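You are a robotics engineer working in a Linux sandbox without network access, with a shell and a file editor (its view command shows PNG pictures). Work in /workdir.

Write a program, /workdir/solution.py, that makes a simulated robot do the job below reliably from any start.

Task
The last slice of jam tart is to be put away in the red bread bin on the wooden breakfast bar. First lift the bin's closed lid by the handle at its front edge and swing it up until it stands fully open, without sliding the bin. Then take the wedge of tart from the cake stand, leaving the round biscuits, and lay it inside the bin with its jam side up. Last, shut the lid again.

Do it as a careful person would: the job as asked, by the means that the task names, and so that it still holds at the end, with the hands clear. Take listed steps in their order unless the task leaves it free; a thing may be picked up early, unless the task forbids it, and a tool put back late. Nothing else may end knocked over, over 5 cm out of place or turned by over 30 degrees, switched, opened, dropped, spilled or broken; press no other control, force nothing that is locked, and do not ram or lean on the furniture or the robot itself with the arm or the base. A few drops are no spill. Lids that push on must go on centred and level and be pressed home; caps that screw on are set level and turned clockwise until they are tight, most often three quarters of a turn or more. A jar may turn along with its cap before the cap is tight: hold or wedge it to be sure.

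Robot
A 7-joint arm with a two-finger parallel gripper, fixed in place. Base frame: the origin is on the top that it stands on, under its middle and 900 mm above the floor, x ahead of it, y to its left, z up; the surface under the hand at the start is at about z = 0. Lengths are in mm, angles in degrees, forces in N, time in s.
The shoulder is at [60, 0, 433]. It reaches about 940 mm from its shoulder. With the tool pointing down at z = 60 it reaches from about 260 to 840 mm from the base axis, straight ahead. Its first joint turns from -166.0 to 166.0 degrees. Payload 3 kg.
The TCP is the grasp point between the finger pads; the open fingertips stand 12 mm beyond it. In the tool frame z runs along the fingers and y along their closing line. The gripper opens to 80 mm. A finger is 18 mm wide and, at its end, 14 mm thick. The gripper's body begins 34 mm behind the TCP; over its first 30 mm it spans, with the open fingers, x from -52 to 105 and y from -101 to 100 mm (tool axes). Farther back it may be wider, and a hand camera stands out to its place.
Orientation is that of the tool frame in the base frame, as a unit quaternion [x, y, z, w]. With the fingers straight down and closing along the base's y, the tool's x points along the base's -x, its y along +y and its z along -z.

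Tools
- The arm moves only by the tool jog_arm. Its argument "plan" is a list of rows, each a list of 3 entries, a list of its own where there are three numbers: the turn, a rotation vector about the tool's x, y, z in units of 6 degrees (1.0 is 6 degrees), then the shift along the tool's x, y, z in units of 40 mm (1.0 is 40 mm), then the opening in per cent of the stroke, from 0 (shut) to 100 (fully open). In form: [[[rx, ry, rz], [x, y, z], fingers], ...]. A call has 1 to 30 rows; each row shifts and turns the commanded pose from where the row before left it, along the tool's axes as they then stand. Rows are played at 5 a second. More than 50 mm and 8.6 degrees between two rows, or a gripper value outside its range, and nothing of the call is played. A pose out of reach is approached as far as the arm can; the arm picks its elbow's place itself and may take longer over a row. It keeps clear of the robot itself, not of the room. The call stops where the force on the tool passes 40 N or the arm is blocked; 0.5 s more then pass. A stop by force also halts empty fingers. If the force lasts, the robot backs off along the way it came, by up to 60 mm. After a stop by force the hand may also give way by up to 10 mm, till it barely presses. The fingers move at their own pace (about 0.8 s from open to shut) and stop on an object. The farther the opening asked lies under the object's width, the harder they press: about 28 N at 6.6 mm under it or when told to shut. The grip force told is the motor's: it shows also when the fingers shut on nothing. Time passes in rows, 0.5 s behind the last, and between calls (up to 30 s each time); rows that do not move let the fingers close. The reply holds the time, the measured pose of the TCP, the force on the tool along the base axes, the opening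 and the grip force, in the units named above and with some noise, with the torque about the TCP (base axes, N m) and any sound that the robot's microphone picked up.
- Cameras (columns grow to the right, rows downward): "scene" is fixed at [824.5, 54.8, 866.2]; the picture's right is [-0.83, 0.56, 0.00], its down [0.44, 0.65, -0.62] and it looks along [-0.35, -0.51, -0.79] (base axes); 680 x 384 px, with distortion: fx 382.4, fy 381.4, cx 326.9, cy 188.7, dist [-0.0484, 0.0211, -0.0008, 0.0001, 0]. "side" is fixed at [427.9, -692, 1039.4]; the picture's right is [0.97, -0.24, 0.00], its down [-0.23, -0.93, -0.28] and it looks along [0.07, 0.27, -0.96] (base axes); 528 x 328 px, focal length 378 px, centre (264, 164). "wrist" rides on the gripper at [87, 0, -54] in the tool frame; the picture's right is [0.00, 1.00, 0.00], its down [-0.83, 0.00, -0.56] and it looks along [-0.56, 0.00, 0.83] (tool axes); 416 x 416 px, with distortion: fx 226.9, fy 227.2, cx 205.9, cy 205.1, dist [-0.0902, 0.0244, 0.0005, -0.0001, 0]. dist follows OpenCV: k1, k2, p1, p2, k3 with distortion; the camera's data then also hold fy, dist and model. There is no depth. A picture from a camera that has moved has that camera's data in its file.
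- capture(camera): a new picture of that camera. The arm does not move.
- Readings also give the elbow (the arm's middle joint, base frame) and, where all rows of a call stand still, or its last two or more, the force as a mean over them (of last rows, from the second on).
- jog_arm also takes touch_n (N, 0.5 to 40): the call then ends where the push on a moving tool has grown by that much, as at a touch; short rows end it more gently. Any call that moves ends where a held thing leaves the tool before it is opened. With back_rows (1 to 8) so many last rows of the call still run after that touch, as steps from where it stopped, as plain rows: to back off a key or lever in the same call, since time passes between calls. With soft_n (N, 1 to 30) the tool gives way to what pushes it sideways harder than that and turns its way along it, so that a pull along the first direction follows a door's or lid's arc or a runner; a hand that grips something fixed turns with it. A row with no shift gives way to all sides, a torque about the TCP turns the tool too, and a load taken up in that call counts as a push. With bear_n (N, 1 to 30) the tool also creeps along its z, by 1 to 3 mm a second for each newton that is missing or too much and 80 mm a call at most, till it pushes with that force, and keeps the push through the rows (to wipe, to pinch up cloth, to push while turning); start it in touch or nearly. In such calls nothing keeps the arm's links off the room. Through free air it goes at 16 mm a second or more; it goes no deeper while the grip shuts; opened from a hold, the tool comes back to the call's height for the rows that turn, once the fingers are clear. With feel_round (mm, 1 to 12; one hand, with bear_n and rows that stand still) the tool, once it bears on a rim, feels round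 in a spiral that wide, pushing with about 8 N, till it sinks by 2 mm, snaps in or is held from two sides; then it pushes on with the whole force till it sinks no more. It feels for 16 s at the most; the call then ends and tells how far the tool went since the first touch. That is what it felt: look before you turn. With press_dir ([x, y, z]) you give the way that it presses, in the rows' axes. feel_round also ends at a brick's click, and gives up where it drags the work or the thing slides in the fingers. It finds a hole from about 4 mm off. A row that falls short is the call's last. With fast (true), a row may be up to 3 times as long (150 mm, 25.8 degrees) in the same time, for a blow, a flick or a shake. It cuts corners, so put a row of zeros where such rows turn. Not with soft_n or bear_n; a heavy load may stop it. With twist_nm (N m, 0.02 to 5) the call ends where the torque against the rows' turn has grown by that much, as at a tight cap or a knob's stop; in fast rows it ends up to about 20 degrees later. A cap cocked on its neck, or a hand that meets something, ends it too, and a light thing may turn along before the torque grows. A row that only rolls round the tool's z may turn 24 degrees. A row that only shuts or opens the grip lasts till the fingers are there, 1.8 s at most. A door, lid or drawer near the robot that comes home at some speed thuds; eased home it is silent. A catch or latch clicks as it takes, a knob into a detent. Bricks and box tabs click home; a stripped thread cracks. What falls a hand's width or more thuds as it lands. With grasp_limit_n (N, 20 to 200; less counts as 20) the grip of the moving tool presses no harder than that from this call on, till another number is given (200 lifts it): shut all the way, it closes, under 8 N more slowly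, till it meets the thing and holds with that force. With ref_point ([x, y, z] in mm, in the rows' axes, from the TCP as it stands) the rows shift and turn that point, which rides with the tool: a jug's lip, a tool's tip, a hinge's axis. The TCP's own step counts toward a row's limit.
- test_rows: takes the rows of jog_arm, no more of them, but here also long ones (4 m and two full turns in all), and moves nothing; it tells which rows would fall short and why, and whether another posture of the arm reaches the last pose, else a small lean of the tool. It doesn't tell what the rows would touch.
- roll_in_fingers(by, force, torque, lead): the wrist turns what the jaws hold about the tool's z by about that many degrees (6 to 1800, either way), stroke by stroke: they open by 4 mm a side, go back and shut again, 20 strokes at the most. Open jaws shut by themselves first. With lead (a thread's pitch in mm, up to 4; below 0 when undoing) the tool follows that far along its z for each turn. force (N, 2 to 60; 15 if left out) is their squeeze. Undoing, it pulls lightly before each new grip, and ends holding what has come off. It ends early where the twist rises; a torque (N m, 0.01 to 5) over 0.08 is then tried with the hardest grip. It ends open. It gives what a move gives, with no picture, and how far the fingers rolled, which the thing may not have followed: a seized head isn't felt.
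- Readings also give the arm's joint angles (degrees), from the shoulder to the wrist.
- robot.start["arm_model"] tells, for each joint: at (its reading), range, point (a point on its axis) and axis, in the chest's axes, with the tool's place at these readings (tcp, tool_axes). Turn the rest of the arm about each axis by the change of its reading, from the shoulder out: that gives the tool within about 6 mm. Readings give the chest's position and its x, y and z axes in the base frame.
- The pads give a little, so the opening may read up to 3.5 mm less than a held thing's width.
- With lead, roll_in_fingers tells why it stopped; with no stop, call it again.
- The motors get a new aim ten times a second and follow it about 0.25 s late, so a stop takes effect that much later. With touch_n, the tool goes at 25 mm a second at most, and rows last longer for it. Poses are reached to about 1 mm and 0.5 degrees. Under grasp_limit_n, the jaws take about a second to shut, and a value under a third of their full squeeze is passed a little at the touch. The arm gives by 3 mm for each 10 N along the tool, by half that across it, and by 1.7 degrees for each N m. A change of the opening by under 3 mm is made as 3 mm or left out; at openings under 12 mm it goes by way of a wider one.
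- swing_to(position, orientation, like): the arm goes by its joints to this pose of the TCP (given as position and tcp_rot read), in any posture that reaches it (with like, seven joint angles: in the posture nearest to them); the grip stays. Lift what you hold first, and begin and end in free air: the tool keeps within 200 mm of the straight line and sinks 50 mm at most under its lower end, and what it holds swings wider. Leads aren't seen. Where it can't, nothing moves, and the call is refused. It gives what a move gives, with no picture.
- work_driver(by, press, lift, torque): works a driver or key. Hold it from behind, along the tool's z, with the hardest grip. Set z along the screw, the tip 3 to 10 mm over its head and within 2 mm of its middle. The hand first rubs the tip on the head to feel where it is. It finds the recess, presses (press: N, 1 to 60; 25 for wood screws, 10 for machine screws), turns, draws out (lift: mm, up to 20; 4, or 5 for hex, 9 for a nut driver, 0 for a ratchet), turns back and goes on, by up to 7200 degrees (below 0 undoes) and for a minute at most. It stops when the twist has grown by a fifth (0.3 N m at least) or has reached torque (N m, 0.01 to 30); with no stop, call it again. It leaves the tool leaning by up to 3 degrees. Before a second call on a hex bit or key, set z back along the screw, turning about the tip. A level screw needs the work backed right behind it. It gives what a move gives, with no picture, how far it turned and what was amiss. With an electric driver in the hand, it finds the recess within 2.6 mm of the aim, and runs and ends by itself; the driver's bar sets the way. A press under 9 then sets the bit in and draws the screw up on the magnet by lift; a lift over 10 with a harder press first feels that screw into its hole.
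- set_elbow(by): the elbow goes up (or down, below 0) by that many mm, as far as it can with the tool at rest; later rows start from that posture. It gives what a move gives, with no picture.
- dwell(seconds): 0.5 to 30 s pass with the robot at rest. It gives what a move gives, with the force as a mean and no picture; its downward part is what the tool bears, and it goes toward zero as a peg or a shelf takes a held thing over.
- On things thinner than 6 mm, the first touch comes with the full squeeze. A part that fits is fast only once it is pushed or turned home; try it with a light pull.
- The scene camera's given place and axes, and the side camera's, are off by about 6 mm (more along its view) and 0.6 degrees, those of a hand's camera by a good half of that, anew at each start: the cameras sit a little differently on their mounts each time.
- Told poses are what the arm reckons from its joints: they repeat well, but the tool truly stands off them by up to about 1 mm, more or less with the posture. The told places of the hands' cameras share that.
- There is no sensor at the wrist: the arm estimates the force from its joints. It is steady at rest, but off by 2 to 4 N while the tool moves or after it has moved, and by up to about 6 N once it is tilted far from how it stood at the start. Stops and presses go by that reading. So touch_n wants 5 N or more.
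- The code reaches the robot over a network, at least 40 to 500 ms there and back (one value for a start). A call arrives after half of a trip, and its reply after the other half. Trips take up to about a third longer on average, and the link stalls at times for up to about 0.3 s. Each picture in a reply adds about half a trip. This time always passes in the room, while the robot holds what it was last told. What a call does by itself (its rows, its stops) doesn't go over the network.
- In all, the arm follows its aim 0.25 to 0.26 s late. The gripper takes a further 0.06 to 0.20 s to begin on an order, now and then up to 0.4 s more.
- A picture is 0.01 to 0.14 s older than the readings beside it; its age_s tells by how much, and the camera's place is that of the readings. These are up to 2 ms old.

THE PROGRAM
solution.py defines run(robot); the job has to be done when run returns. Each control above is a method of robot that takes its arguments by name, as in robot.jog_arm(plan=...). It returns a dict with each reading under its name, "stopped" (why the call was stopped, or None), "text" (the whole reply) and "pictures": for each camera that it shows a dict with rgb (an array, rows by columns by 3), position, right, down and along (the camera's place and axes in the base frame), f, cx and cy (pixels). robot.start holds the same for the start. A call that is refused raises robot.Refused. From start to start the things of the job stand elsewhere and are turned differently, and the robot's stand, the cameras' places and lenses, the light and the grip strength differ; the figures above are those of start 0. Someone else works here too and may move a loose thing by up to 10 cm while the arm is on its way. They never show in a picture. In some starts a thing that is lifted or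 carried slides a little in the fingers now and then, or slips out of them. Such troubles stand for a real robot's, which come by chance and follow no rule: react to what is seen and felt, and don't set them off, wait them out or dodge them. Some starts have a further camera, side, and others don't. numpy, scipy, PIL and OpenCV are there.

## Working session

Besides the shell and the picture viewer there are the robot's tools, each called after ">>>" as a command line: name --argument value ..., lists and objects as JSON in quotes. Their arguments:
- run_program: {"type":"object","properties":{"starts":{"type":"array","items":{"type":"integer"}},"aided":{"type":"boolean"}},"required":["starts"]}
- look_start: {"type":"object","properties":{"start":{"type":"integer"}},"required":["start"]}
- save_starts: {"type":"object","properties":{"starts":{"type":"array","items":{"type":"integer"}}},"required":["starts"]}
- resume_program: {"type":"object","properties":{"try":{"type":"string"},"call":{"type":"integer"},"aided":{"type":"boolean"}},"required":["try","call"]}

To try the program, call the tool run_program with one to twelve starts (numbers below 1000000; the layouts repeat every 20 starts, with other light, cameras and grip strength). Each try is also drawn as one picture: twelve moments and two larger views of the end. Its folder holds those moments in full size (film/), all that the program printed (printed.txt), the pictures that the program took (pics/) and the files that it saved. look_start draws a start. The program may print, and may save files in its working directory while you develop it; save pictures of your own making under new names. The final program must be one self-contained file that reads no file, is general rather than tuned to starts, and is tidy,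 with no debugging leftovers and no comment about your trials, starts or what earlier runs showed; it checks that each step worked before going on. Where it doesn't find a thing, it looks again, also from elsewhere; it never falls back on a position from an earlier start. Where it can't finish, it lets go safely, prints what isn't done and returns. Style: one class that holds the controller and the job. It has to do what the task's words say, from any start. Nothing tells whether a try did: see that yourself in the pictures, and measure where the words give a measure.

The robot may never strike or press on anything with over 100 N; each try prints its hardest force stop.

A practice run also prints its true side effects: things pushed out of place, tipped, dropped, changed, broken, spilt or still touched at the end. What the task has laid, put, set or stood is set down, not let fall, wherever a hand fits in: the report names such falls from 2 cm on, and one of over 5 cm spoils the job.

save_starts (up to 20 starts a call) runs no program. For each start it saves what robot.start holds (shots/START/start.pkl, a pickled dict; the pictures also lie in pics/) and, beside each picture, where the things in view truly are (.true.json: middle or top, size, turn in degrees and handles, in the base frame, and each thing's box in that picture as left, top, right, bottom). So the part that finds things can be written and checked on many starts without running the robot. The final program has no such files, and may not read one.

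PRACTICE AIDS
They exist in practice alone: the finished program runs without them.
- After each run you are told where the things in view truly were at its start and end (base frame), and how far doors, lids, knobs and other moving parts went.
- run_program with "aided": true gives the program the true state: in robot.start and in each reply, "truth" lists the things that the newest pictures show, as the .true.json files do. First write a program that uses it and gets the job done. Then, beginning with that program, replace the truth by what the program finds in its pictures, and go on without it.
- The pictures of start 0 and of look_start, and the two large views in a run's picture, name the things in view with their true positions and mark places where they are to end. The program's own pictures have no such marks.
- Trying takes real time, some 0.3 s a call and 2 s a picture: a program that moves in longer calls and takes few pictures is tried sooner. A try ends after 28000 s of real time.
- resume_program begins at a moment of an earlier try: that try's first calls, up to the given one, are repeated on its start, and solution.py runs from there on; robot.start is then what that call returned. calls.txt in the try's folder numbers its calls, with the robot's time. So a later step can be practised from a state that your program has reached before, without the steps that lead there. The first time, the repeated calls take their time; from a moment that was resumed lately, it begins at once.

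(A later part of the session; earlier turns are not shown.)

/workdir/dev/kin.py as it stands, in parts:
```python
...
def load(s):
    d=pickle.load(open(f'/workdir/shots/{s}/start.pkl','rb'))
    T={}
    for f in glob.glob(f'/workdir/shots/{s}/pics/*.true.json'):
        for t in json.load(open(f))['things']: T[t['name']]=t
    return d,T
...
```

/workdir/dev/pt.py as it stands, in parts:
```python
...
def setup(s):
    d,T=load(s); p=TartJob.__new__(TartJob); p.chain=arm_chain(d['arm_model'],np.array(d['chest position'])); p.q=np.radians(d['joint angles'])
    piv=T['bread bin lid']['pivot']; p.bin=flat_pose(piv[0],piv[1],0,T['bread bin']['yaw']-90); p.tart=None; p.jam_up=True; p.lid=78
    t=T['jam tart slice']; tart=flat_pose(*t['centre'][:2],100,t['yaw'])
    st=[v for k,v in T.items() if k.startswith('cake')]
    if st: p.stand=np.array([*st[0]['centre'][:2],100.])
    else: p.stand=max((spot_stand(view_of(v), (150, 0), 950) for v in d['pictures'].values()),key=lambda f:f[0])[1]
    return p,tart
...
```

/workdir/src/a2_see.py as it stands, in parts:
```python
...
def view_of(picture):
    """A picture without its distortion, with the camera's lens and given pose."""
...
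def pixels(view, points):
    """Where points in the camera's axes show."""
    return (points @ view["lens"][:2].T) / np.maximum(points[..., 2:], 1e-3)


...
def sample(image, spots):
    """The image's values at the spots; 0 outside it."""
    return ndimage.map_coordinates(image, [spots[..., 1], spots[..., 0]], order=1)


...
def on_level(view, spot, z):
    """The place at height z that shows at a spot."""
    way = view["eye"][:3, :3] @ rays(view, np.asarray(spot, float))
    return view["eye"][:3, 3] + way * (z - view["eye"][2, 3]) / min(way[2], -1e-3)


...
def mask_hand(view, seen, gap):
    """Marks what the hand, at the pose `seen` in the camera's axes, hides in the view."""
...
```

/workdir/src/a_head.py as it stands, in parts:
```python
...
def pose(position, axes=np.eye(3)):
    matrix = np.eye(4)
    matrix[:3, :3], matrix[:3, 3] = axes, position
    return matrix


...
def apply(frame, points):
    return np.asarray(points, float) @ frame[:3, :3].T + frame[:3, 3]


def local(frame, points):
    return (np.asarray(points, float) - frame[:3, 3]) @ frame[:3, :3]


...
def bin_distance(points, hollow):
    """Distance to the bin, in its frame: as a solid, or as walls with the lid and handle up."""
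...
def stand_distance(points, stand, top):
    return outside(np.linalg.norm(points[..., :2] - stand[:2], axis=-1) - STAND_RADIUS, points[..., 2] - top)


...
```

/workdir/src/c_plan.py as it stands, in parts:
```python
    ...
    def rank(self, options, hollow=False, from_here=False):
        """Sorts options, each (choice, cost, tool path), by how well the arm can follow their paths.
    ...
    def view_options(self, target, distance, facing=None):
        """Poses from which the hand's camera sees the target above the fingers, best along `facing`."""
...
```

View /tmp/v.png

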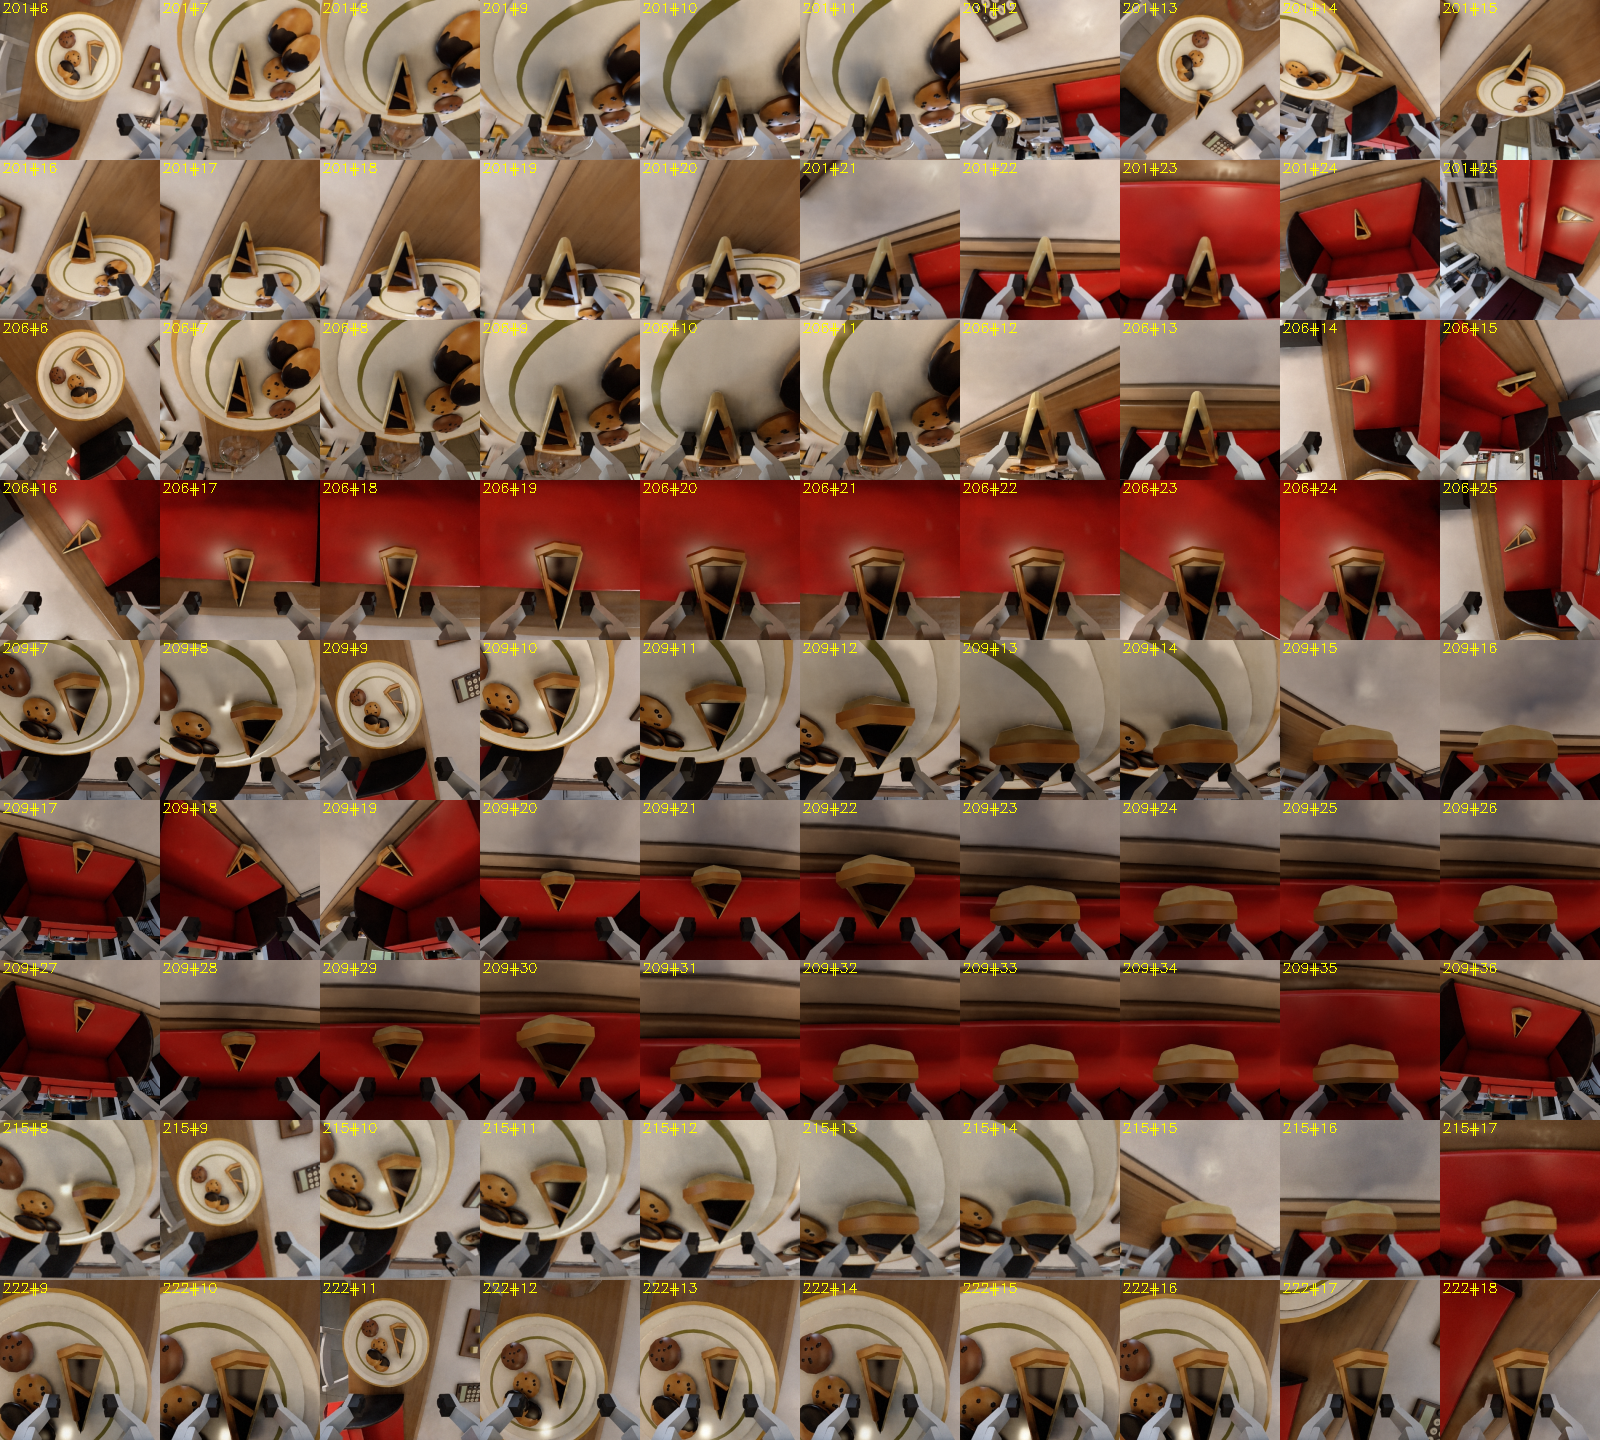

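```bash
cd /workdir && for d in runs/*; do if grep -q "class Ex" $d/solution.py 2>/dev/null; then echo "=== $d"; (cat $d/log.txt 2>/dev/null || cat $d/printed.txt) | cut -c1-190 | head -26; fi; done | head -330
```

```text
=== runs/021_start26
['every row is in reach', 'pictures', 'stopped', 'text', 'truth'] every row is in reach
['pictures', 'stopped', 'taken', 'text', 'truth'] ['age_s', 'along', 'cx', 'cy', 'dist', 'down', 'f', 'fy', 'model', 'position', 'rgb', 'right']
clock: 13.8
position: [290.5, -680.0, 116.5]
tcp_rot: [0.607, 0.794, 0.002, 0.002]
ft_force: [1.8, -0.2, 6.6]
mean force: [1.93, -0.23, 6.21]
moment: [0.17, 0.21, 0.1]
finger_gap: 48.9
finger_force: 0.0
joint angles: [-71.3, 55.1, -0.1, 81.5, 0.6, 43.2, 3.0]
elbow: [158.0, -290.0, 545.9]
joints allow a turn about the tool's z of: [130.0, -240.0]
chest position: [-0.1, 0.1, 432.8]
chest axes: [[1.0, 0.0, 0.0001], [0.0, 1.0, -0.0001], [-0.0001, 0.0001, 1.0]]
W 42.770594684391384
15.0:39.1/1.5! 39.1/1.2 39.1/1.9 39.1/1.9 39.1/1.6 39.1/1.6 39.1/1.6 39.1/2.1 39.1/1.8 39.1/2.0 39.1/2.0 39.1/2.5 39.1/1.7 39.1/1.5 39.1/2.2 39.1/1.3 39.1/1.6 39.1/2.1 39.1/1.2 39.1/1.7 39.1
=== runs/021_start6
['every row is in reach', 'pictures', 'stopped', 'text', 'truth'] every row is in reach
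['pictures', 'stopped', 'taken', 'text', 'truth'] ['age_s', 'along', 'cx', 'cy', 'dist', 'down', 'f', 'fy', 'model', 'position', 'rgb', 'right']
clock: 19.1
position: [290.7, -678.9, 113.0]
tcp_rot: [0.609, 0.793, 0.0, -0.001]
ft_force: [-0.5, -1.3, 0.1]
mean force: [-0.47, -1.17, 0.21]
moment: [0.18, -0.19, 0.18]
finger_gap: 49.1
finger_force: 0.1
joint angles: [-48.2, 61.0, -30.0, 79.9, 35.5, 48.7, -14.1]
elbow: [237.1, -258.9, 523.9]
joints allow a turn about the tool's z of: [140.0, -230.0]
chest position: [-0.1, -0.0, 433.0]
chest axes: [[1.0, 0.0, 0.0], [0.0, 1.0, 0.0], [0.0, 0.0, 1.0]]
W 42.10195618883261
20.1:39.8/1.5 39.6/1.9 39.6/1.2 39.6/1.0 39.6/1.3 39.6/0.9 39.6/1.6 39.6/1.6 39.6/1.7 39.6/1.3 39.6/2.0 39.6/1.8 39.6/1.5 39.6/1.3 39.6/1.3 39.6/1.8 39.6/1.6 39.6/1.6 39.6/1.1 39.6/1.5 39.6/
=== runs/022_start2
W 25.310433110805707 gap 49.0
touch [0.8, 0.7, 0.8]
elbow [0.9, 0.8, 0.8]
elbow1 [0.8, 0.9, 0.8]
swing [0.7, 0.8, 0.7]
fast [0.7, 0.8, 0.7]
twist [0.7, 0.8, 0.7]
s 3 asked 22.3 1.2:21.9/0.1 1.9:21.9/0.0 2.7:21.9/0.1 3.4:21.9/0.0 4.2:21.9/0.0 4.9:21.9/0.1 5.7:21.9/0.0 6.4:21.9/0.1 7.2:21.9/0.0 7.9:21.9/0.1 8.7:21.9/0.0 9.4:21.9/0.1 10.2:21.9/0.1 10.9:
s 6.2 asked 19.1 1.2:19.0/0.2 2.0:19.0/0.1 2.7:19.0/0.2 3.5:19.0/0.0 4.2:19.0/0.0 4.9:19.0/0.1 5.7:19.0/0.0 6.4:19.0/0.0 7.2:19.0/0.1 7.9:19.0/0.1 8.7:19.0/0.0 9.4:19.0/0.1 10.2:19.0/0.0 10.
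=== runs/023_start18
W 42.627834455810316 gap 48.8
0.2 [0.8, 0.8, 0.7]
0.5 [0.7, 0.8, 0.8]
1 [0.8, 0.8, 0.7]
2 [0.7, 0.8, 0.8]
W 42.28323763028962
s 3 asked 39.3 40.1/1.8 3.8:39.7/1.7
s 6.2 asked 36.1 32.5/13.4! 3.8:36.3/1.2
=== runs/024_start7
78:39.9/1.1 [-3.4  1.8  7.5] [643.  313.6 134.6]
79:39.9/0.8 81:39.9/0.9 82:39.9/0.7 83:39.9/0.7 84:39.9/1.0 85:39.9/1.1 86:39.9/1.4 87:39.9/1.2 88:39.9/0.9 90:39.9/0.4 91:39.9/1.5 92:39.9/1.0 93:39.9/1.0 94:39.9/1.2 94:39.9/1.2 [-3.5  1.9
97:39.9/1.5 [-3.6  1.9  9.2] None False
100:39.9/1.2 [-4.1  1.8  7.6] None False
103:39.9/0.7 [-3.2  1.9  7.7] None False
106:39.6/0.2! [ 3.8  4.1 25.5] stopped in row 11: the held thing left the tool; t False
109:39.6/0.2 [ 3.1  3.6 25.3] None False
112:39.6/0.0 [ 4.   4.1 26.3] None False
115:39.6/0.1 [ 2.4  4.3 25.6] None False
118:39.6/0.0 [ 3.7  3.6 24.9] None False
121:39.6/0.0 [ 2.7  3.7 25.9] None False
124:39.6/0.0 [ 2.7  3.3 25.6] None False
=== runs/025_start7
78:39.9/0.9 [-3.4  2.   7.4] tilt 0 [643.1 313.7 134.5]
82:39.9/0.6 [-3.5  1.1  7.8] tilt 44 None
85:39.9/0.9 [-4.3  1.4  7.8] tilt 38 None False
87:39.9/1.0 [-4.4  1.8  7.1] tilt 38 None False
90:39.9/1.0 [-4.5  1.1  8.2] tilt 38 None False
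92:39.9/0.8 [-4.6  2.1  7.6] tilt 39 None False
94:39.9/0.9 [-4.6  0.8  7.6] tilt 38 None False
97:39.9/0.9 [-3.9  1.   7.2] tilt 38 None False
100:39.9/0.7 [-4.6  1.8  7.6] tilt 38 None False
102:39.9/0.8 [-4.1  1.8  7.4] tilt 38 None False
104:39.9/0.9 [-4.3  1.8  7.8] tilt 38 None False
107:39.9/0.8 [-3.9  1.3  7.2] tilt 38 None False
109:39.9/1.2 [-4.6  1.5  6.9] tilt 38 None False
112:39.9/1.3 [-4.8  1.6  7.1] tilt 38 None False
=== runs/026_start7
78:39.9/0.9 [-3.4  2.   7.4] tilt 0 [643.1 313.7 134.5]
80:39.9/1.4 [-3.   1.4  7.3] tilt 1 None
82:39.9/0.7 [-3.1  1.2  8.5] tilt 2 None False
85:39.9/1.2 [-2.8  1.8  8.5] tilt 2 None False
87:39.9/1.2 [-3.1  1.3  8.1] tilt 2 None False
90:39.9/1.3 [-3.1  2.   8.7] tilt 2 None False
91:39.6/0.0! [ 2.5  7.3 71.6] tilt 0 stopped in row 4: the held thing left the tool; th False
=== runs/027_start26
1.2 d 41.3 41.2/0.7! 41.2/0.4 41.2/0.9 41.2/0.9 41.2/0.6
1.2 s 40.9 44.1/0.1 > 39.9/2.1! 39.9/1.4 39.9/1.7 39.9/1.9 39.9/1.7
1.2 d 41.4 39.9/2.0 39.9/2.2 39.9/1.2 39.9/1.6 39.9/1.3
1.2 s 41.1 44.1/0.1 > 41.2/0.5! 41.2/0.5 41.2/0.8 41.2/1.5 41.2/0.7
1.2 d 41.2 41.2/0.0 41.2/0.2 41.4/0.0 41.4/0.6 41.4/0.8
1.2 s 41.3 44.1/0.0 > 39.7/1.9! 39.7/1.9 39.7/1.8 39.7/1.1 39.7/1.5
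1.2 d 41.3 39.7/2.8 42.4/0.0 42.4/0.1 42.4/0.0 42.4/0.1
1.2 s 41.0 44.3/0.1 > 39.5/2.1 39.5/1.4 39.5/1.5 39.5/1.5 39.5/1.6
2.0 d 40.4 39.3/2.3! 39.3/1.6 39.3/1.5 39.3/1.4 39.3/1.7
2.0 s 40.4 43.3/0.1 > 39.3/1.7! 39.3/1.9 39.3/2.2 39.3/1.4 39.3/1.5
2.0 d 40.5 40.3/0.6! 40.5/1.3 40.3/1.0 40.3/1.6 40.3/1.1
2.0 s 40.5 43.5/0.0 > 39.5/2.0! 39.5/1.4 39.5/1.4 39.5/1.4 39.5/1.6
2.0 d 40.5 39.5/2.2! 39.3/1.6 39.5/1.2 39.3/1.8 39.3/1.6
2.0 s 40.5 43.3/0.0 > 40.5/1.3! 40.5/1.5 40.5/0.8 40.5/0.7 40.5/1.6
2.0 d 40.5 39.7/2.1! 39.7/1.5 39.7/1.9 39.7/1.9 39.7/1.4
2.0 s 40.6 43.7/0.1 > 39.7/1.9! 39.7/1.2 39.7/1.3 39.7/1.4 39.7/1.6
2.8 d 39.8 39.3/1.9! 39.3/1.8 39.3/2.0 39.3/1.9 39.3/1.9
2.8 s 39.5 42.2/0.1 > 39.7/1.8! 39.7/1.7 39.7/1.5 39.7/1.0 39.7/1.6
2.8 d 39.6 39.1/1.4! 39.1/1.5 39.1/1.5 39.1/2.1 39.1/1.9
2.8 s 39.6 43.0/0.1 > 39.1/1.8! 39.1/2.1 39.1/1.3 39.1/1.7 39.1/1.8
2.8 d 39.6 39.3/1.1! 39.3/2.0 39.3/1.8 39.3/1.7 39.3/1.8
2.8 s 39.7 43.3/0.0 > 33.4/13.5! 40.1/0.0 39.9/0.1 39.9/1.0 39.9/0.7
2.8 d 39.9 38.2/2.1 41.2/0.0 41.2/0.0 41.2/0.0 41.2/0.0
2.8 s 39.4 43.0/0.0 > 39.3/1.0 39.3/0.6 39.3/0.8 39.3/0.5 39.3/0.2
=== runs/027_start46
1.2 d 41.0 41.2/1.2 41.0/0.8 41.0/0.3 41.0/0.3 41.0/0.5
1.2 s 41.5 45.2/0.1 > 41.4/1.2! 41.4/1.1 41.2/0.8 41.4/1.1 41.4/1.3
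1.2 d 41.4 41.6/0.8 41.8/1.2 41.8/0.7 41.6/1.1 41.8/0.8
1.2 s 41.2 44.6/0.1 > 40.0/3.1 39.4/0.8 39.4/1.3 39.4/0.7 39.4/0.9
1.2 d 41.4 41.8/0.7 41.8/1.0 41.8/0.9 41.8/1.1 41.8/1.1
1.2 s 41.1 44.6/0.0 > 41.0/0.7! 40.9/1.1 41.0/0.7 40.9/1.1 40.9/0.6
1.2 d 41.1 41.0/0.9 41.0/0.6 41.0/0.3 41.0/0.5 41.0/0.6
1.2 s 41.3 44.3/0.0 > 41.4/1.1 41.4/0.9 41.4/0.3 41.4/0.4 41.4/1.0
2.0 d 40.9 40.3/1.6! 40.9/0.8 40.9/0.7 40.9/0.5 40.9/0.6
2.0 s 40.4 43.9/0.1 > 40.1/1.1! 40.1/1.0 40.1/0.7 40.1/1.4 40.1/1.0
2.0 d 40.6 40.3/1.2! 40.3/1.2 40.5/1.0 40.5/1.1 40.3/1.1
2.0 s 40.5 43.6/0.1 > 40.7/0.5! 40.7/1.3 40.9/1.4 40.9/1.1 40.9/0.9
2.0 d 40.2 40.0/0.5! 40.0/1.5 40.0/1.1 40.0/1.6 40.0/0.6
2.0 s 40.1 43.0/0.1 > 40.3/1.6! 40.3/1.0 40.3/1.0 40.3/1.3 40.3/0.8
2.0 d 40.5 40.7/1.3 40.5/0.5! 40.7/0.9 40.7/1.0 40.5/1.3
2.0 s 40.5 43.6/0.2 > 40.9/0.8 40.9/0.9 40.9/0.8 40.9/0.6 40.9/0.4
2.8 d 39.6 39.2/2.3 38.9/1.5! 38.9/1.4 38.9/1.3 38.9/1.6
2.8 s 39.6 42.8/0.0 > 38.9/1.7! 38.9/1.2 38.9/1.4 38.9/1.6 38.9/1.3
2.8 d 39.6 38.5/1.9! 38.5/1.6 38.5/1.4 38.5/1.2 38.5/1.8
2.8 s 39.6 42.5/0.1 > 39.8/0.9 39.8/0.7! 39.8/1.4 39.8/1.2 39.8/1.0
2.8 d 39.6 37.3/3.2! 39.8/0.8 39.8/1.1 39.8/0.6 39.8/1.3
2.8 s 39.6 42.7/0.1 > 39.1/1.4! 39.1/1.7 39.1/1.2 39.1/2.2 39.1/1.3
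2.8 d 39.7 39.1/1.1! 39.1/1.3 39.1/0.9 39.1/1.1 39.1/1.5
2.8 s 39.7 43.0/0.0 > 38.9/1.4! 38.7/1.7 38.7/2.0 38.7/1.7 38.7/1.4
=== runs/042_start136
1.5 12 41.0 41.0/0.0 41.0/0.1 41.0/0.1z0 41.0/0.0z2 41.0/0.1z8 41.2/0.3z19 41.5/0.9z22 41.3/0.7 [26.  18.6 24.8] t0 41.3/0.6 [26.2 18.8 25.5] t0
1.5 0 41.0 41.0/0.2 41.0/0.0 41.0/0.0z0 41.0/0.0z1 41.0/0.0z2 41.0/0.5z2 40.7/0.0z12 40.7/0.2 [ 3.2 -0.2 24. ] t0 41.1/0.0 [ 4.3 -0.1 25.4] t0
2.5 12 40.0 40.0/0.0 40.0/0.1 40.0/0.0z1 40.0/0.0z1 40.0/0.0z2 40.0/0.0z2 40.2/0.2z8 40.3/0.5 [ 3.3  0.3 24.1] t1 40.0/0.1 [ 2.3 -0.2 26.6] t0
2.5 0 40.0 40.0/0.1 40.0/0.1 40.0/0.0z1 40.0/0.0z0 40.0/0.0z1 40.0/0.0z3 40.2/0.2z13 40.2/0.3 [ 3.3  0.3 24.1] t0 40.0/0.0 [ 4.1  0.3 25.3] t0
3.5 12 39.0 39.1/0.0 39.1/0.1 39.1/0.1z2 39.1/0.1z2 39.1/0.0z1 39.3/0.2z3 39.3/0.4z8 39.3/0.3 [ 3.3 -0.4 23.7] t1 39.1/0.0 [ 3.1 -0.4 27.1] t0
3.5 0 39.0 39.3/0.1 39.3/0.1 39.3/0.1z1 39.3/0.2z1 39.3/0.0z0 39.3/0.3z5 39.1/0.1z13 39.1/0.1 [ 4.4  1.1 23.9] t0 39.1/0.0 [ 4.7  0.5 25.4] t0
=== runs/042_start140
1.5 12 41.0 41.0/0.0 41.0/0.0 41.0/0.1z0 41.1/0.9z3 41.2/0.7z8 41.2/0.3z14 41.5/1.9z23 41.5/2.0 [17.2 27.9 25. ] t0 40.8/0.0 [17.2 27.4 25.8] t0
1.5 0 41.0 41.0/0.0 41.0/0.0 41.0/0.1z1 41.0/0.0z1 41.0/0.1z1 41.0/0.1z2 41.2/0.9z12 41.2/0.6 [ 4.4  0.9 23.6] t0 41.0/0.1 [ 3.8  0.9 24.1] t0
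2.5 12 40.0 40.0/0.0 40.0/0.0 40.0/0.0z2 40.0/0.0z2 40.0/0.0z2 40.0/0.0z1 40.0/0.5z5 40.2/0.9 [ 2.   0.1 24.6] t1 40.0/0.1 [ 3.  -0.4 28. ] t0
2.5 0 40.0 40.0/0.1 40.0/0.0 40.0/0.0z-0 40.0/0.0z-0 40.0/0.1z-1 40.0/0.0z4 40.0/0.0z12 40.0/0.0 [ 3.6  0.9 24. ] t0 40.0/0.0 [ 4.   0.5 24.5] t0
3.5 12 39.0 39.1/0.1 39.1/0.2 39.1/0.0z-0 39.1/0.1z-1 39.1/0.1z-1 39.1/0.0z0 39.3/0.4z6 39.3/1.1 [ 2.6  1.1 24.4] t2 39.1/0.0 [ 1.6 -0.2 27.7] t0
3.5 0 39.0 39.1/0.0 39.1/0.1 39.1/0.0z1 39.1/0.1z0 39.1/0.0z0 39.3/0.3z2 39.4/1.5z12 39.4/1.3 [ 4.   0.5 24.1] t0 39.1/0.1 [ 3.7 -0.1 24.4] t0
=== runs/042_start26
1.5 12 41.0 40.9/0.0 40.9/0.0 40.9/0.2z-1 40.9/0.0z0 40.9/0.2z2 41.4/1.1z9 40.9/1.6z16 40.5/0.1 [-3.  -0.3 16.8] t2 40.5/0.0 [-2.7 -0.1 21.2] t2
1.5 0 41.0 40.5/0.0 40.5/0.1 40.5/0.1z0 40.5/0.1z1 40.5/0.1z-1 40.5/0.1z6 40.5/0.4z19 40.5/0.3 [ 4.4  0.9 26.3] t2 40.5/0.4 [ 3.8  0.5 26.6] t2
2.5 12 40.0 39.7/0.0 39.7/0.0 39.7/0.1z-1 39.7/0.0z0 39.7/0.1z-1 39.7/0.2z6 39.9/1.5z10 39.9/1.9 [ 2.4  0.4 26.2] t3 39.7/0.3 [ 2.1  0.1 25.9] t2
2.5 0 40.0 39.7/0.0 39.7/0.2 39.7/0.0z-1 39.7/0.1z0 39.7/0.2z1 39.7/0.1z7 39.7/0.0z21 39.7/0.1 [ 2.5 -0.4 25.9] t2 39.7/0.0 [ 3.3  0.2 26. ] t2
3.5 12 39.0 38.6/0.0 38.6/0.0 38.6/0.1z0 38.6/0.0z1 38.6/0.1z1 38.6/0.1z2 39.1/2.0z10 39.1/2.0 [ 2.6  0.7 26.5] t3 38.9/0.4 [ 1.5 -0.3 26.4] t2
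3.5 0 39.0 38.9/0.1 38.9/0.1 38.9/0.0z-1 38.9/0.0z-0 38.9/0.0z1 38.9/0.0z4 38.9/0.1z17 38.9/0.0 [ 4.4 -0.8 26.1] t2 38.9/0.1 [ 4.3 -0.9 26.1] t2
=== runs/043_start140
air 0.5 40.0/0.1(1.3s) 40.0/0.1 40.0/0.1
air 1.0 40.0/0.1(1.3s) 40.0/0.2 40.0/0.0
air 1.4 40.0/0.0(1.3s) 40.0/0.1 40.0/0.2
air 1.6 40.0/0.1(1.3s) 40.0/0.1 40.0/0.0
air 2.0 43.0/0.0(1.8s) 43.0/0.1 43.0/0.0
air 2.5 43.0/0.0(1.8s) 43.0/0.1 43.0/0.0
air 2.9 43.0/0.1(1.8s) 43.0/0.2 43.0/0.0
1.5 1.4 41.1 43.2/0.1(1.9s) 42.2/0.1 42.2/0.4 42.2/0.6
1.5 1.4 41.2 43.4/0.2(1.9s) 41.6/0.8 41.6/0.6 41.6/0.3
1.5 0 40.9 40.8/0.8!(1.4s) 40.8/0.5 40.8/0.7 40.8/0.7
1.5 1.4 40.9 42.6/0.0(2.2s) 42.6/0.1 42.6/0.0 42.6/0.0
1.5 1.4 40.9 41.0/0.7(1.7s) 41.0/0.8 41.0/0.9 41.0/1.2
1.5 0 41.1 39.9/1.1!(1.1s) 39.8/1.1 39.8/1.8 39.8/1.6
2.2 1.4 40.3 40.0/1.0(1.7s) 40.0/1.2 40.0/0.9 40.0/1.2
2.2 1.4 40.4 40.3/0.5(1.8s) 40.3/0.7 40.3/0.9 40.3/0.8
2.2 0 40.2 33.1/11.1!(1.3s) 39.9/0.8 39.9/0.1 39.9/1.0
2.2 1.4 40.2 40.0/0.9(1.7s) 40.0/0.4 40.0/0.4 40.0/0.7
2.2 1.4 40.2 40.0/0.8(1.7s) 40.0/0.4 40.0/0.6 40.0/0.2
2.2 0 40.5 40.3/0.8!(1.4s) 40.3/0.5 40.3/1.2 40.3/0.7
3.0 1.4 39.7 39.5/0.6(1.8s) 39.5/0.8 39.5/1.4 39.5/0.8
3.0 1.4 39.5 41.9/0.0(1.9s) 41.9/0.1 41.9/0.0 41.9/0.0
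3.0 0 39.7 38.2/2.8!(1.4s) 39.6/0.8 39.6/0.7 39.6/1.0
3.0 1.4 39.3 41.0/0.0(1.9s) 41.0/0.1 41.0/0.2 41.0/0.1
3.0 1.4 39.6 40.0/0.3(1.8s) 40.0/0.2 40.0/0.3 40.0/0.1
3.0 0 39.5 39.3/0.6!(1.4s) 39.3/1.0 39.3/0.1 39.3/0.4
=== runs/043_start26
air 0.5 39.9/0.1(1.2s) 39.9/0.0 39.9/0.1
air 1.0 39.9/0.1(1.4s) 39.9/0.2 39.9/0.1
air 1.4 39.9/0.0(1.2s) 39.9/0.1 39.9/0.0
air 1.6 39.9/0.1(1.2s) 39.9/0.1 39.9/0.1
air 2.0 43.0/0.0(1.7s) 43.0/0.0 43.0/0.0
air 2.5 43.0/0.0(1.8s) 43.0/0.1 43.0/0.1
air 2.9 43.0/0.0(1.7s) 43.0/0.1 43.0/0.2
1.5 1.4 41.1 43.0/0.1(1.6s) 41.6/27.3 42.6/0.0 42.6/0.3
1.5 1.4 41.1 42.6/0.0(2.2s) 42.6/0.0 42.6/0.1 42.6/0.0
1.5 0 40.9 40.9/0.4!(1.7s) 40.9/0.4 40.9/0.6 40.9/0.6
1.5 1.4 40.9 42.6/0.1(1.8s) 42.6/0.0 42.6/0.1 42.6/0.1
1.5 1.4 40.8 40.7/0.9(1.6s) 40.7/0.5 40.7/0.4 40.7/0.8
1.5 0 40.9 40.9/0.6(1.6s) 40.9/0.5 40.9/0.5 40.9/1.0
2.2 1.4 40.7 42.4/0.1(1.8s) 42.4/0.1 42.4/0.0 42.4/0.0
2.2 1.4 40.9 40.7/0.9(1.8s) 40.7/1.0 40.7/1.4 40.7/1.3
2.2 0 39.7 38.2/2.5!(1.2s) 38.2/1.6 38.2/1.6 38.2/1.8
2.2 1.4 40.5 40.3/0.4(1.8s) 40.3/0.4 40.3/0.7 40.3/0.8
2.2 1.4 40.4 42.2/0.2(1.8s) 42.2/0.5 42.2/0.3 42.2/0.2
2.2 0 40.7 39.3/1.3(1.6s) 39.3/1.4 39.3/1.8 39.3/1.7
3.0 1.4 39.2 41.6/0.0(1.8s) 39.9/1.0 39.9/0.9 39.9/1.8
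3.0 1.4 39.6 42.2/0.1(1.8s) 40.9/1.1 38.0/26.2 41.8/0.6
3.0 0 39.9 38.2/2.1!(1.2s) 38.2/1.7 38.2/1.5 38.2/1.7
3.0 1.4 39.9 40.3/0.4(1.6s) 40.3/0.8 40.3/0.8 40.3/1.1
3.0 1.4 39.3 39.7/0.4(1.6s) 39.7/1.5 39.7/0.6 39.7/0.7
3.0 0 39.1 38.9/1.1!(1.2s) 38.9/1.2 38.9/1.3 38.9/1.1
=== runs/044_start140
air 1.8 40.0/0.1(1.3s)
air 1.9 43.0/0.1(1.8s)
air 1.95 43.0/0.1(2.0s)
1.6 12 40.9 42.6/0.1(2.1s) end +1.7 F 0.3 max 0.5
2.3 12 40.2 41.9/0.1(2.3s) end +1.7 F 0.1 max 0.2
3.0 12 39.6 41.6/0.1(1.9s) end +2.0 F 0.1 max 0.1
1.6 0 41.0 43.7/0.0(1.8s) end +2.7 F 0.0 max 0.1
2.3 0 40.1 43.0/0.0(2.3s) end +2.9 F 0.1 max 0.2
3.0 0 39.1 39.5/1.2(1.8s) end +0.3 F 1.7 max 2.1
1.6 12 40.8 43.6/0.1(2.2s) end +2.8 F 0.0 max 0.1
2.3 12 40.3 42.0/0.0(2.1s) end +1.7 F 0.1 max 0.1
3.0 12 39.3 42.2/0.1(2.3s) end +2.9 F 0.1 max 0.2
1.6 0 40.7 43.4/0.1(1.8s) end +2.7 F 0.0 max 0.1
2.3 0 40.2 40.6/0.8(6.4s) end +0.4 F 0.6 max 1.2
3.0 0 39.6 41.3/0.0(1.9s) end +1.7 F 0.0 max 0.1
1.6 12 40.5 43.6/0.0(2.2s) end +3.1 F 0.0 max 0.1
2.3 12 40.1 42.2/0.1(1.9s) end +2.1 F 0.0 max 0.1
3.0 12 39.0 41.0/0.1(1.9s) end +2.0 F 0.1 max 0.1
1.6 0 41.0 43.9/0.1(1.8s) end +2.9 F 0.0 max 0.1
2.3 0 40.0 40.2/1.3(1.9s) end +0.2 F 1.0 max 1.3
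3.0 0 39.7 40.3/0.2(1.7s) end +0.6 F 0.6 max 1.2
=== runs/044_start26
air 1.8 39.9/0.1(1.2s)
air 1.9 43.0/0.1(1.7s)
air 1.95 43.0/0.0(1.7s)
1.6 12 40.1 40.1/1.5(1.6s) end -0.0 F 1.7 max 2.3
2.3 12 40.6 43.7/0.0(2.1s) end +2.0 F 0.9 max 1.4
3.0 12 39.1 40.9/6.5(2.1s) end +1.6 F 0.7 max 0.9
1.6 0 40.7 42.4/0.0(1.8s) end +1.7 F 0.1 max 0.1
2.3 0 39.9 42.8/0.1(1.6s) end +2.9 F 0.0 max 0.2
3.0 0 39.1 42.2/0.1(1.7s) end +3.1 F 0.1 max 0.1
1.6 12 41.0 41.4/0.4(6.2s) end +0.4 F 0.5 max 0.8
2.3 12 40.1 42.4/0.3(1.8s) end +2.3 F 0.4 max 0.7
3.0 12 40.0 42.6/0.1(1.8s) end +2.2 F 0.2 max 0.5
1.6 0 41.5 44.3/0.1(2.5s) end +2.8 F 0.1 max 0.1
2.3 0 40.3 40.7/0.6(1.6s) end +0.4 F 0.9 max 1.7
3.0 0 39.5 39.9/1.1(1.6s) end +0.4 F 0.5 max 1.4
1.6 12 40.6 40.9/1.0(1.5s) end +0.3 F 0.6 max 0.9
2.3 12 40.4 43.5/0.0(1.6s) end +3.1 F 0.0 max 0.1
3.0 12 39.8 42.6/0.1(2.1s) end +2.8 F 0.0 max 0.1
1.6 0 41.4 41.8/0.5(1.6s) end +0.4 F 0.1 max 0.5
2.3 0 40.5 40.9/0.2(1.6s) end +0.4 F 0.6 max 0.7
3.0 0 39.7 42.0/0.1(2.0s) end +2.3 F 0.0 max 0.1
=== runs/045_start142
air 1.75 40.0/0.0(1.4s)
1.6 12 22.3 25.0/0.0(2.5s) end +2.7 F 0.0 max 0.1
2.3 12 21.2 24.0/0.1(2.3s) end +2.8 F 0.1 max 0.1
3.0 12 20.1 23.0/0.2(2.0s) end +2.9 F 0.0 max 0.2
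1.6 0 22.0 21.9/0.1(2.0s) end -0.1 F 0.0 max 0.1
2.3 0 21.2 24.0/0.1(2.1s) end +2.8 F 0.1 max 0.1
3.0 0 20.5 21.1/0.0(2.0s) end +0.6 F 0.0 max 0.1
1.6 12 23.4 26.0/0.1(2.0s) end +2.6 F 0.0 max 0.1
2.3 12 23.4 26.0/0.0(2.5s) end +2.6 F 0.1 max 0.1
3.0 12 22.7 23.0/0.1(2.1s) end +0.3 F 0.1 max 0.1
1.6 0 23.2 26.0/0.1(2.3s) end +2.8 F 0.0 max 0.1
2.3 0 22.6 23.0/0.1(1.8s) end +0.4 F 0.1 max 0.1
3.0 0 21.9 21.9/0.0(2.1s) end +0.0 F 0.1 max 0.1
1.6 12 24.2 27.0/0.0(2.3s) end +2.8 F 0.1 max 0.2
2.3 12 23.5 24.0/0.1(2.0s) end +0.5 F 0.0 max 0.1
3.0 12 22.8 23.0/0.0(2.4s) end +0.2 F 0.0 max 0.2
1.6 0 23.3 26.0/0.1(2.2s) end +2.7 F 0.0 max 0.2
2.3 0 22.6 23.0/0.1(2.0s) end +0.4 F 0.1 max 0.1
3.0 0 21.9 21.9/0.1(2.1s) end -0.0 F 0.1 max 0.1
=== runs/045_start145
air 1.75 40.0/0.1(1.4s)
1.6 12 40.9 41.2/0.7(1.8s) end +0.3 F 0.7 max 1.4
2.3 12 40.0 40.5/0.9(1.8s) end +0.5 F 0.5 max 1.1
3.0 12 39.5 39.8/0.9(2.0s) end +0.3 F 1.0 max 1.4
1.6 0 40.5 41.0/0.7(1.8s) end +0.5 F 1.0 max 1.2
2.3 0 39.9 40.0/0.4(1.9s) end +0.1 F 1.0 max 1.4
3.0 0 39.4 41.0/0.0(1.9s) end +1.8 F 0.4 max 0.7
1.6 12 40.3 40.5/0.7(1.8s) end +0.2 F 0.6 max 0.9
2.3 12 40.4 40.5/0.8(1.9s) end +0.1 F 0.8 max 1.1
3.0 12 39.0 42.0/0.0(2.3s) end +3.0 F 0.1 max 0.1
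1.6 0 41.5 43.2/0.0(2.0s) end +1.7 F 0.1 max 0.1
2.3 0 40.3 40.5/0.4(1.9s) end +0.2 F 0.2 max 0.8
3.0 0 39.6 39.8/1.1(1.8s) end +0.2 F 0.9 max 1.4
1.6 12 40.6 42.8/0.0(2.0s) end +2.2 F 0.0 max 0.1
2.3 12 40.1 43.0/0.1(2.3s) end +2.9 F 0.0 max 0.2
3.0 12 38.8 39.5/1.3(1.8s) end +0.4 F 0.8 max 1.6
1.6 0 41.0 43.0/0.1(2.0s) end +2.0 F 0.0 max 0.1
2.3 0 40.1 40.2/0.9(1.8s) end +0.1 F 0.8 max 0.9
3.0 0 39.2 39.5/0.6(1.8s) end +0.3 F 1.0 max 1.6
=== runs/046_start129
2.5 12 2.6 40 40.6/1.6(1.9s) end +0.6 F 1.6 max 1.7
3.5 12 3.3 39 39.3/2.0(1.9s) end +0.3 F 1.7 max 1.8
4.5 12 4.4 38 39.0/1.7(1.9s) end +1.0 F 1.7 max 2.2
2.5 0 2.9 40 41.9/1.6(2.5s) end +1.6 F 1.0 max 1.4
3.5 0 3.4 39 40.8/0.0(1.9s) end +1.8 F 0.5 max 1.0
4.5 0 4.5 38 40.0/1.1(2.4s) end +1.8 F 1.0 max 1.3
2.5 12 2.3 40 40.3/0.3(2.0s) end +0.3 F 0.8 max 1.0
3.5 12 3.6 39 39.8/1.5(1.9s) end +0.8 F 1.2 max 1.5
4.5 12 4.7 38 38.5/1.9(2.2s) end +0.5 F 2.2 max 2.4
2.5 0 2.3 40 39.8/0.9(1.9s) end +2.9 F 0.0 max 0.2
3.5 0 3.7 39 39.3/0.7(1.9s) end +0.3 F 1.4 max 1.6
4.5 0 4.7 38 39.0/1.5(2.0s) end +1.0 F 1.5 max 1.7
2.5 12 2.5 40 42.1/0.9(2.4s) end +1.9 F 0.7 max 1.1
3.5 12 3.1 39 41.1/0.9(2.5s) end +2.1 F 1.0 max 1.1
4.5 12 4.6 38 39.8/6.8(2.5s) end +1.8 F 1.0 max 1.6
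2.5 0 2.5 40 40.0/1.0(2.0s) end +0.3 F 1.3 max 1.5
3.5 0 3.0 39 39.5/0.3(2.0s) end +0.5 F 0.8 max 0.9
4.5 0 4.6 38 39.0/1.2(2.1s) end +1.0 F 1.2 max 1.3
=== runs/046_start140
2.5 12 2.8 40 42.8/4.8(2.6s) end +0.3 F 1.6 max 1.9
3.5 12 3.5 39 41.2/0.5(2.1s) end +2.2 F 0.6 max 1.3
4.5 12 4.0 38 40.3/0.4(1.9s) end +1.5 F 0.7 max 1.3
2.5 0 2.6 40 42.8/0.2(1.7s) end +2.8 F 0.1 max 0.1
3.5 0 3.2 39 41.0/0.1(1.7s) end +2.0 F 0.0 max 0.1
4.5 0 4.6 38 40.7/0.0(2.0s) end +1.6 F 0.6 max 0.8
2.5 12 2.7 40 42.9/0.0(2.2s) end +2.9 F 0.1 max 0.1
3.5 12 3.4 39 41.1/0.3(2.0s) end +2.1 F 0.4 max 1.0
4.5 12 4.3 38 39.8/0.5(2.3s) end +1.8 F 0.7 max 1.2
2.5 0 2.6 40 42.8/0.0(1.8s) end +2.8 F 0.1 max 0.1
3.5 0 3.4 39 39.0/1.1(1.8s) end +0.0 F 0.4 max 0.9
4.5 0 4.3 38 39.4/0.0(2.3s) end +1.4 F 0.1 max 0.1
```

```bash
cd /workdir && cat dev/pt11.py; echo ------; cat dev/pt.py; echo -----; cat dev/plantest.py | head -50; nproc; ls shots | head -40
```

```text
exec(open('pt10.py').read().split("for run in")[0])
run='040_start146'
S=pickle.load(open(f'/workdir/runs/{run}/shots.pkl','rb')); p,t=setup(6); p.balance=13
s=S[40]; p.bin,p.stand,p.tart,p.camera=s['bin'],s['stand'],s['tart'],s['camera']
r=p.rank(p.carry_options(p.tart,PLACES),True)
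print([(round(x[0][0][0,0],1),round(x[0][0][0,2],1),round(x[0][1][0])) for x in r[:12]],p.costs[:12])
for (grip,route),Q in r[:12]:
    p.q=Q[-1]; T=p.carry_path(s['tart'],np.eye(4),route)[-1]; p.tart=T
    v=p.rank(p.view_options(T[:3,3],320,-p.bin[:3,:3]@(0.6,0,0.8)),True)
    ok=p.transit(v[0][1][0],True) is not None
    print(ok,local(p.bin,forward(p.chain,Q[-1:])[0][0][:3,3]),np.degrees(p.q))
    if not ok: diag(p,v[0][1][0],True)
------
import sys,time; sys.path.insert(0,'/workdir/dev')
from kin import load
import pickle,glob
exec(''.join(open(f'/workdir/src/{n}.py').read() for n in ('a_head','a2_see','b_ctl','c_plan','d_look','e_job')).replace("        cost += worst\n","        cost += worst; self.costs=np.sort(cost)\n"))
np.set_printoptions(precision=0,suppress=True,linewidth=200)
def setup(s):
    d,T=load(s); p=TartJob.__new__(TartJob); p.chain=arm_chain(d['arm_model'],np.array(d['chest position'])); p.q=np.radians(d['joint angles'])
    piv=T['bread bin lid']['pivot']; p.bin=flat_pose(piv[0],piv[1],0,T['bread bin']['yaw']-90); p.tart=None; p.jam_up=True; p.lid=78
    t=T['jam tart slice']; tart=flat_pose(*t['centre'][:2],100,t['yaw'])
    st=[v for k,v in T.items() if k.startswith('cake')]
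    if st: p.stand=np.array([*st[0]['centre'][:2],100.])
    else: p.stand=max((spot_stand(view_of(v), (150, 0), 950) for v in d['pictures'].values()),key=lambda f:f[0])[1]
    return p,tart
if __name__=='__main__':
  for s in range(20):
    p,tart=setup(s); out=[]
    for h in range(-45,46,15):
        r=p.rank([((d,c[1]),cost,path) for d in (105,120,132) for c,cost,path in p.turn_options(p.bin@flat_pose(d,0,HINGE_Z,h),0)],hollow=True)
        out.append(f'{p.costs[0]:3.0f}({r[0][0][0]},{r[0][0][1]:2d})' if r else '     -     ')
    print(f'{s:2d}',*out,local(p.bin,(0,0,0))[:2],local(p.bin,p.stand)[:2])
  path=np.array(p.turn_options(p.bin@flat_pose(120,0,HINGE_Z,0))[0][2]); print(p.hand_room(path,True)); print(local(p.bin,path[:,:3,3]).T)
-----
import sys,time; sys.path.insert(0,'/workdir/dev')
from kin import load
src=open('/workdir/src/a_head.py').read()+'\nCLUTTER_Z=310.0\nclass P:\n'+open('/workdir/src/c_plan.py').read()
exec(src)
np.set_printoptions(precision=0,suppress=True,linewidth=200)
def setup(s):
    d,T=load(s); p=P(); p.chain=arm_chain(d['arm_model'],np.array(d['chest position'])); p.q=np.radians(d['joint angles'])
    piv=T['bread bin lid']['pivot']; p.bin=flat_pose(piv[0],piv[1],0,T['bread bin']['yaw']-90); p.ground=BAR_Z
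    t=T['jam tart slice']; tart=flat_pose(*t['centre'][:2],100,t['yaw'])
    p.stand=apply(tart,(-5,35 if s!=8 else -80,0))
    return p,tart
if __name__=='__main__':
  for s in map(int,sys.argv[1:]):
    p,tart=setup(s); t=time.time()
    r=p.rank(p.lid_options(0,78)); 
    print(s,'lid',len(r),r and (r[0][0],round(p.best_cost,1),np.degrees(r[0][1][2]),np.degrees(r[0][1][8])),round(time.time()-t,1)); t=time.time()
    if r: p.q=r[0][1][-1]
    grips=[(abs(l)/8+(f<0)*0.5,tart_grip(f,l)) for f in (1,-1) for l in (0,8,-8,15,-15,25,-25)]
    r=p.rank(p.carry_options(tart,grips),hollow=True)
    if r:
        g,route=r[0][0]; print('   tart',len(r),'flip',-np.sign(g[0,0]),'lean',round(np.degrees(np.arcsin(g[0,2]))),round(route[0]),route[1:],round(p.best_cost,1),np.degrees(r[0][1][1]),np.degrees(r[0][1][-2]),round(time.time()-t,1))
    else: print('   tart none')
2
0
1
10
11
12
13
14
15
16
17
18
19
2
3
4
5
6
7
8
9
```

```bash
cd /workdir/dev && cat > cov.py <<'EOF'
exec(open('/workdir/dev/pt.py').read().split("if __name__")[0])
d0,_=load(0)
TOOL0=pose(d0['position'],Rotation.from_quat(d0['tcp_rot']).as_matrix()); V0=view_of(d0['pictures']['wrist']); CAM=np.linalg.inv(TOOL0)@V0['eye']
mask_hand(V0,np.linalg.inv(CAM),80)
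XS,YS=np.arange(-100,561,10),np.arange(-400,751,10)
RING=np.array([(60*np.cos(a),60*np.sin(a),10) for a in np.radians(range(0,360,45))])
def cover(p,tool,side):
    G=np.stack(np.meshgrid(XS,YS*side,indexing='ij'),-1); Z=np.where(G[...,0]>240,0,20)
    P=apply(p.bin,np.dstack([G,Z]))[...,None,:]+RING
    eye=tool@CAM; ok=(sample(V0['clear'],pixels(V0,local(eye,P)))>0).mean(-1)>0.85
    C=P.mean(-2); ok&=np.linalg.norm(C-eye[:3,3],axis=-1)<500
    ok&=np.abs(C-on_level(dict(V0,eye=eye),V0['lens'][:2,2],36))[...,:2].max(-1)<260
    L=C[...,None,:]+np.linspace(0.03,1,40)[:,None]*(eye[:3,3]-C)[...,None,:]
    hid=(bin_distance(local(p.bin,L),True)<2).any(-1)|((stand_distance(L,p.stand,110)<0)&(L[...,2]>85)).any(-1)
    return ok&~hid
def search(s,places):
    p,t=setup(s); p.camera=CAM; side=np.sign(local(p.bin,p.stand)[1]); tot=0; miss=[]
    for place,facing,dist in places(p,side):
        r=p.rank(p.view_options(place,dist,facing),True)
        if not r: miss.append(local(p.bin,place)[:2].round()); continue
        p.q=r[0][1][0]; tot=tot+cover(p,r[0][0],side)
    im=np.zeros((*tot.shape,3),np.uint8); im[...,1]=np.clip(tot,0,3)*50+(tot>0)*90
    im=cv2.resize(im,None,fx=2.5,fy=2.5,interpolation=cv2.INTER_NEAREST)
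    px=lambda x,y:(int((y*side-YS[0])/4),int((x-XS[0])/4))
    cv2.rectangle(im,px(-87,-190),px(175,190),(0,0,255)); cv2.circle(im,px(*local(p.bin,p.stand)[:2]),37,(255,255,255)); cv2.circle(im,px(*local(p.bin,(0,0,0))[:2]),35,(255,100,0)); cv2.line(im,px(340,-900),px(340,900),(90,90,90))
    cv2.putText(im,str(s),(2,12),0,0.45,(0,255,255)); print(s,miss,flush=True); return im
def old(p,side):
    into=-p.bin[:3,:3]@(0.6,0,0.8)
    pl=[(p.stand,None)]+[(apply(p.bin,q),into) for q in ((90,0,30),(230,side*200,20),(240,side*420,20),(200,-side*150,20))]
    return [(a,b,d) for d in (320,230) for a,b in pl]
def sheet(places):
    ims=[search(s,places) for s in range(20)]
    cv2.imwrite('/tmp/v.png',np.vstack([np.hstack(ims[i:i+4]) for i in range(0,20,4)]))
if __name__=='__main__': sheet(old)
EOF
time python3 cov.py
```

```text
0 []
1 []
2 []
3 []
4 []
5 []
6 []
7 []
8 []
9 []
10 []
11 []
12 []
13 []
14 []
15 []
16 []
17 []
18 []
19 []
real	0m48.839s
user	0m46.304s
sys	0m2.671s
```

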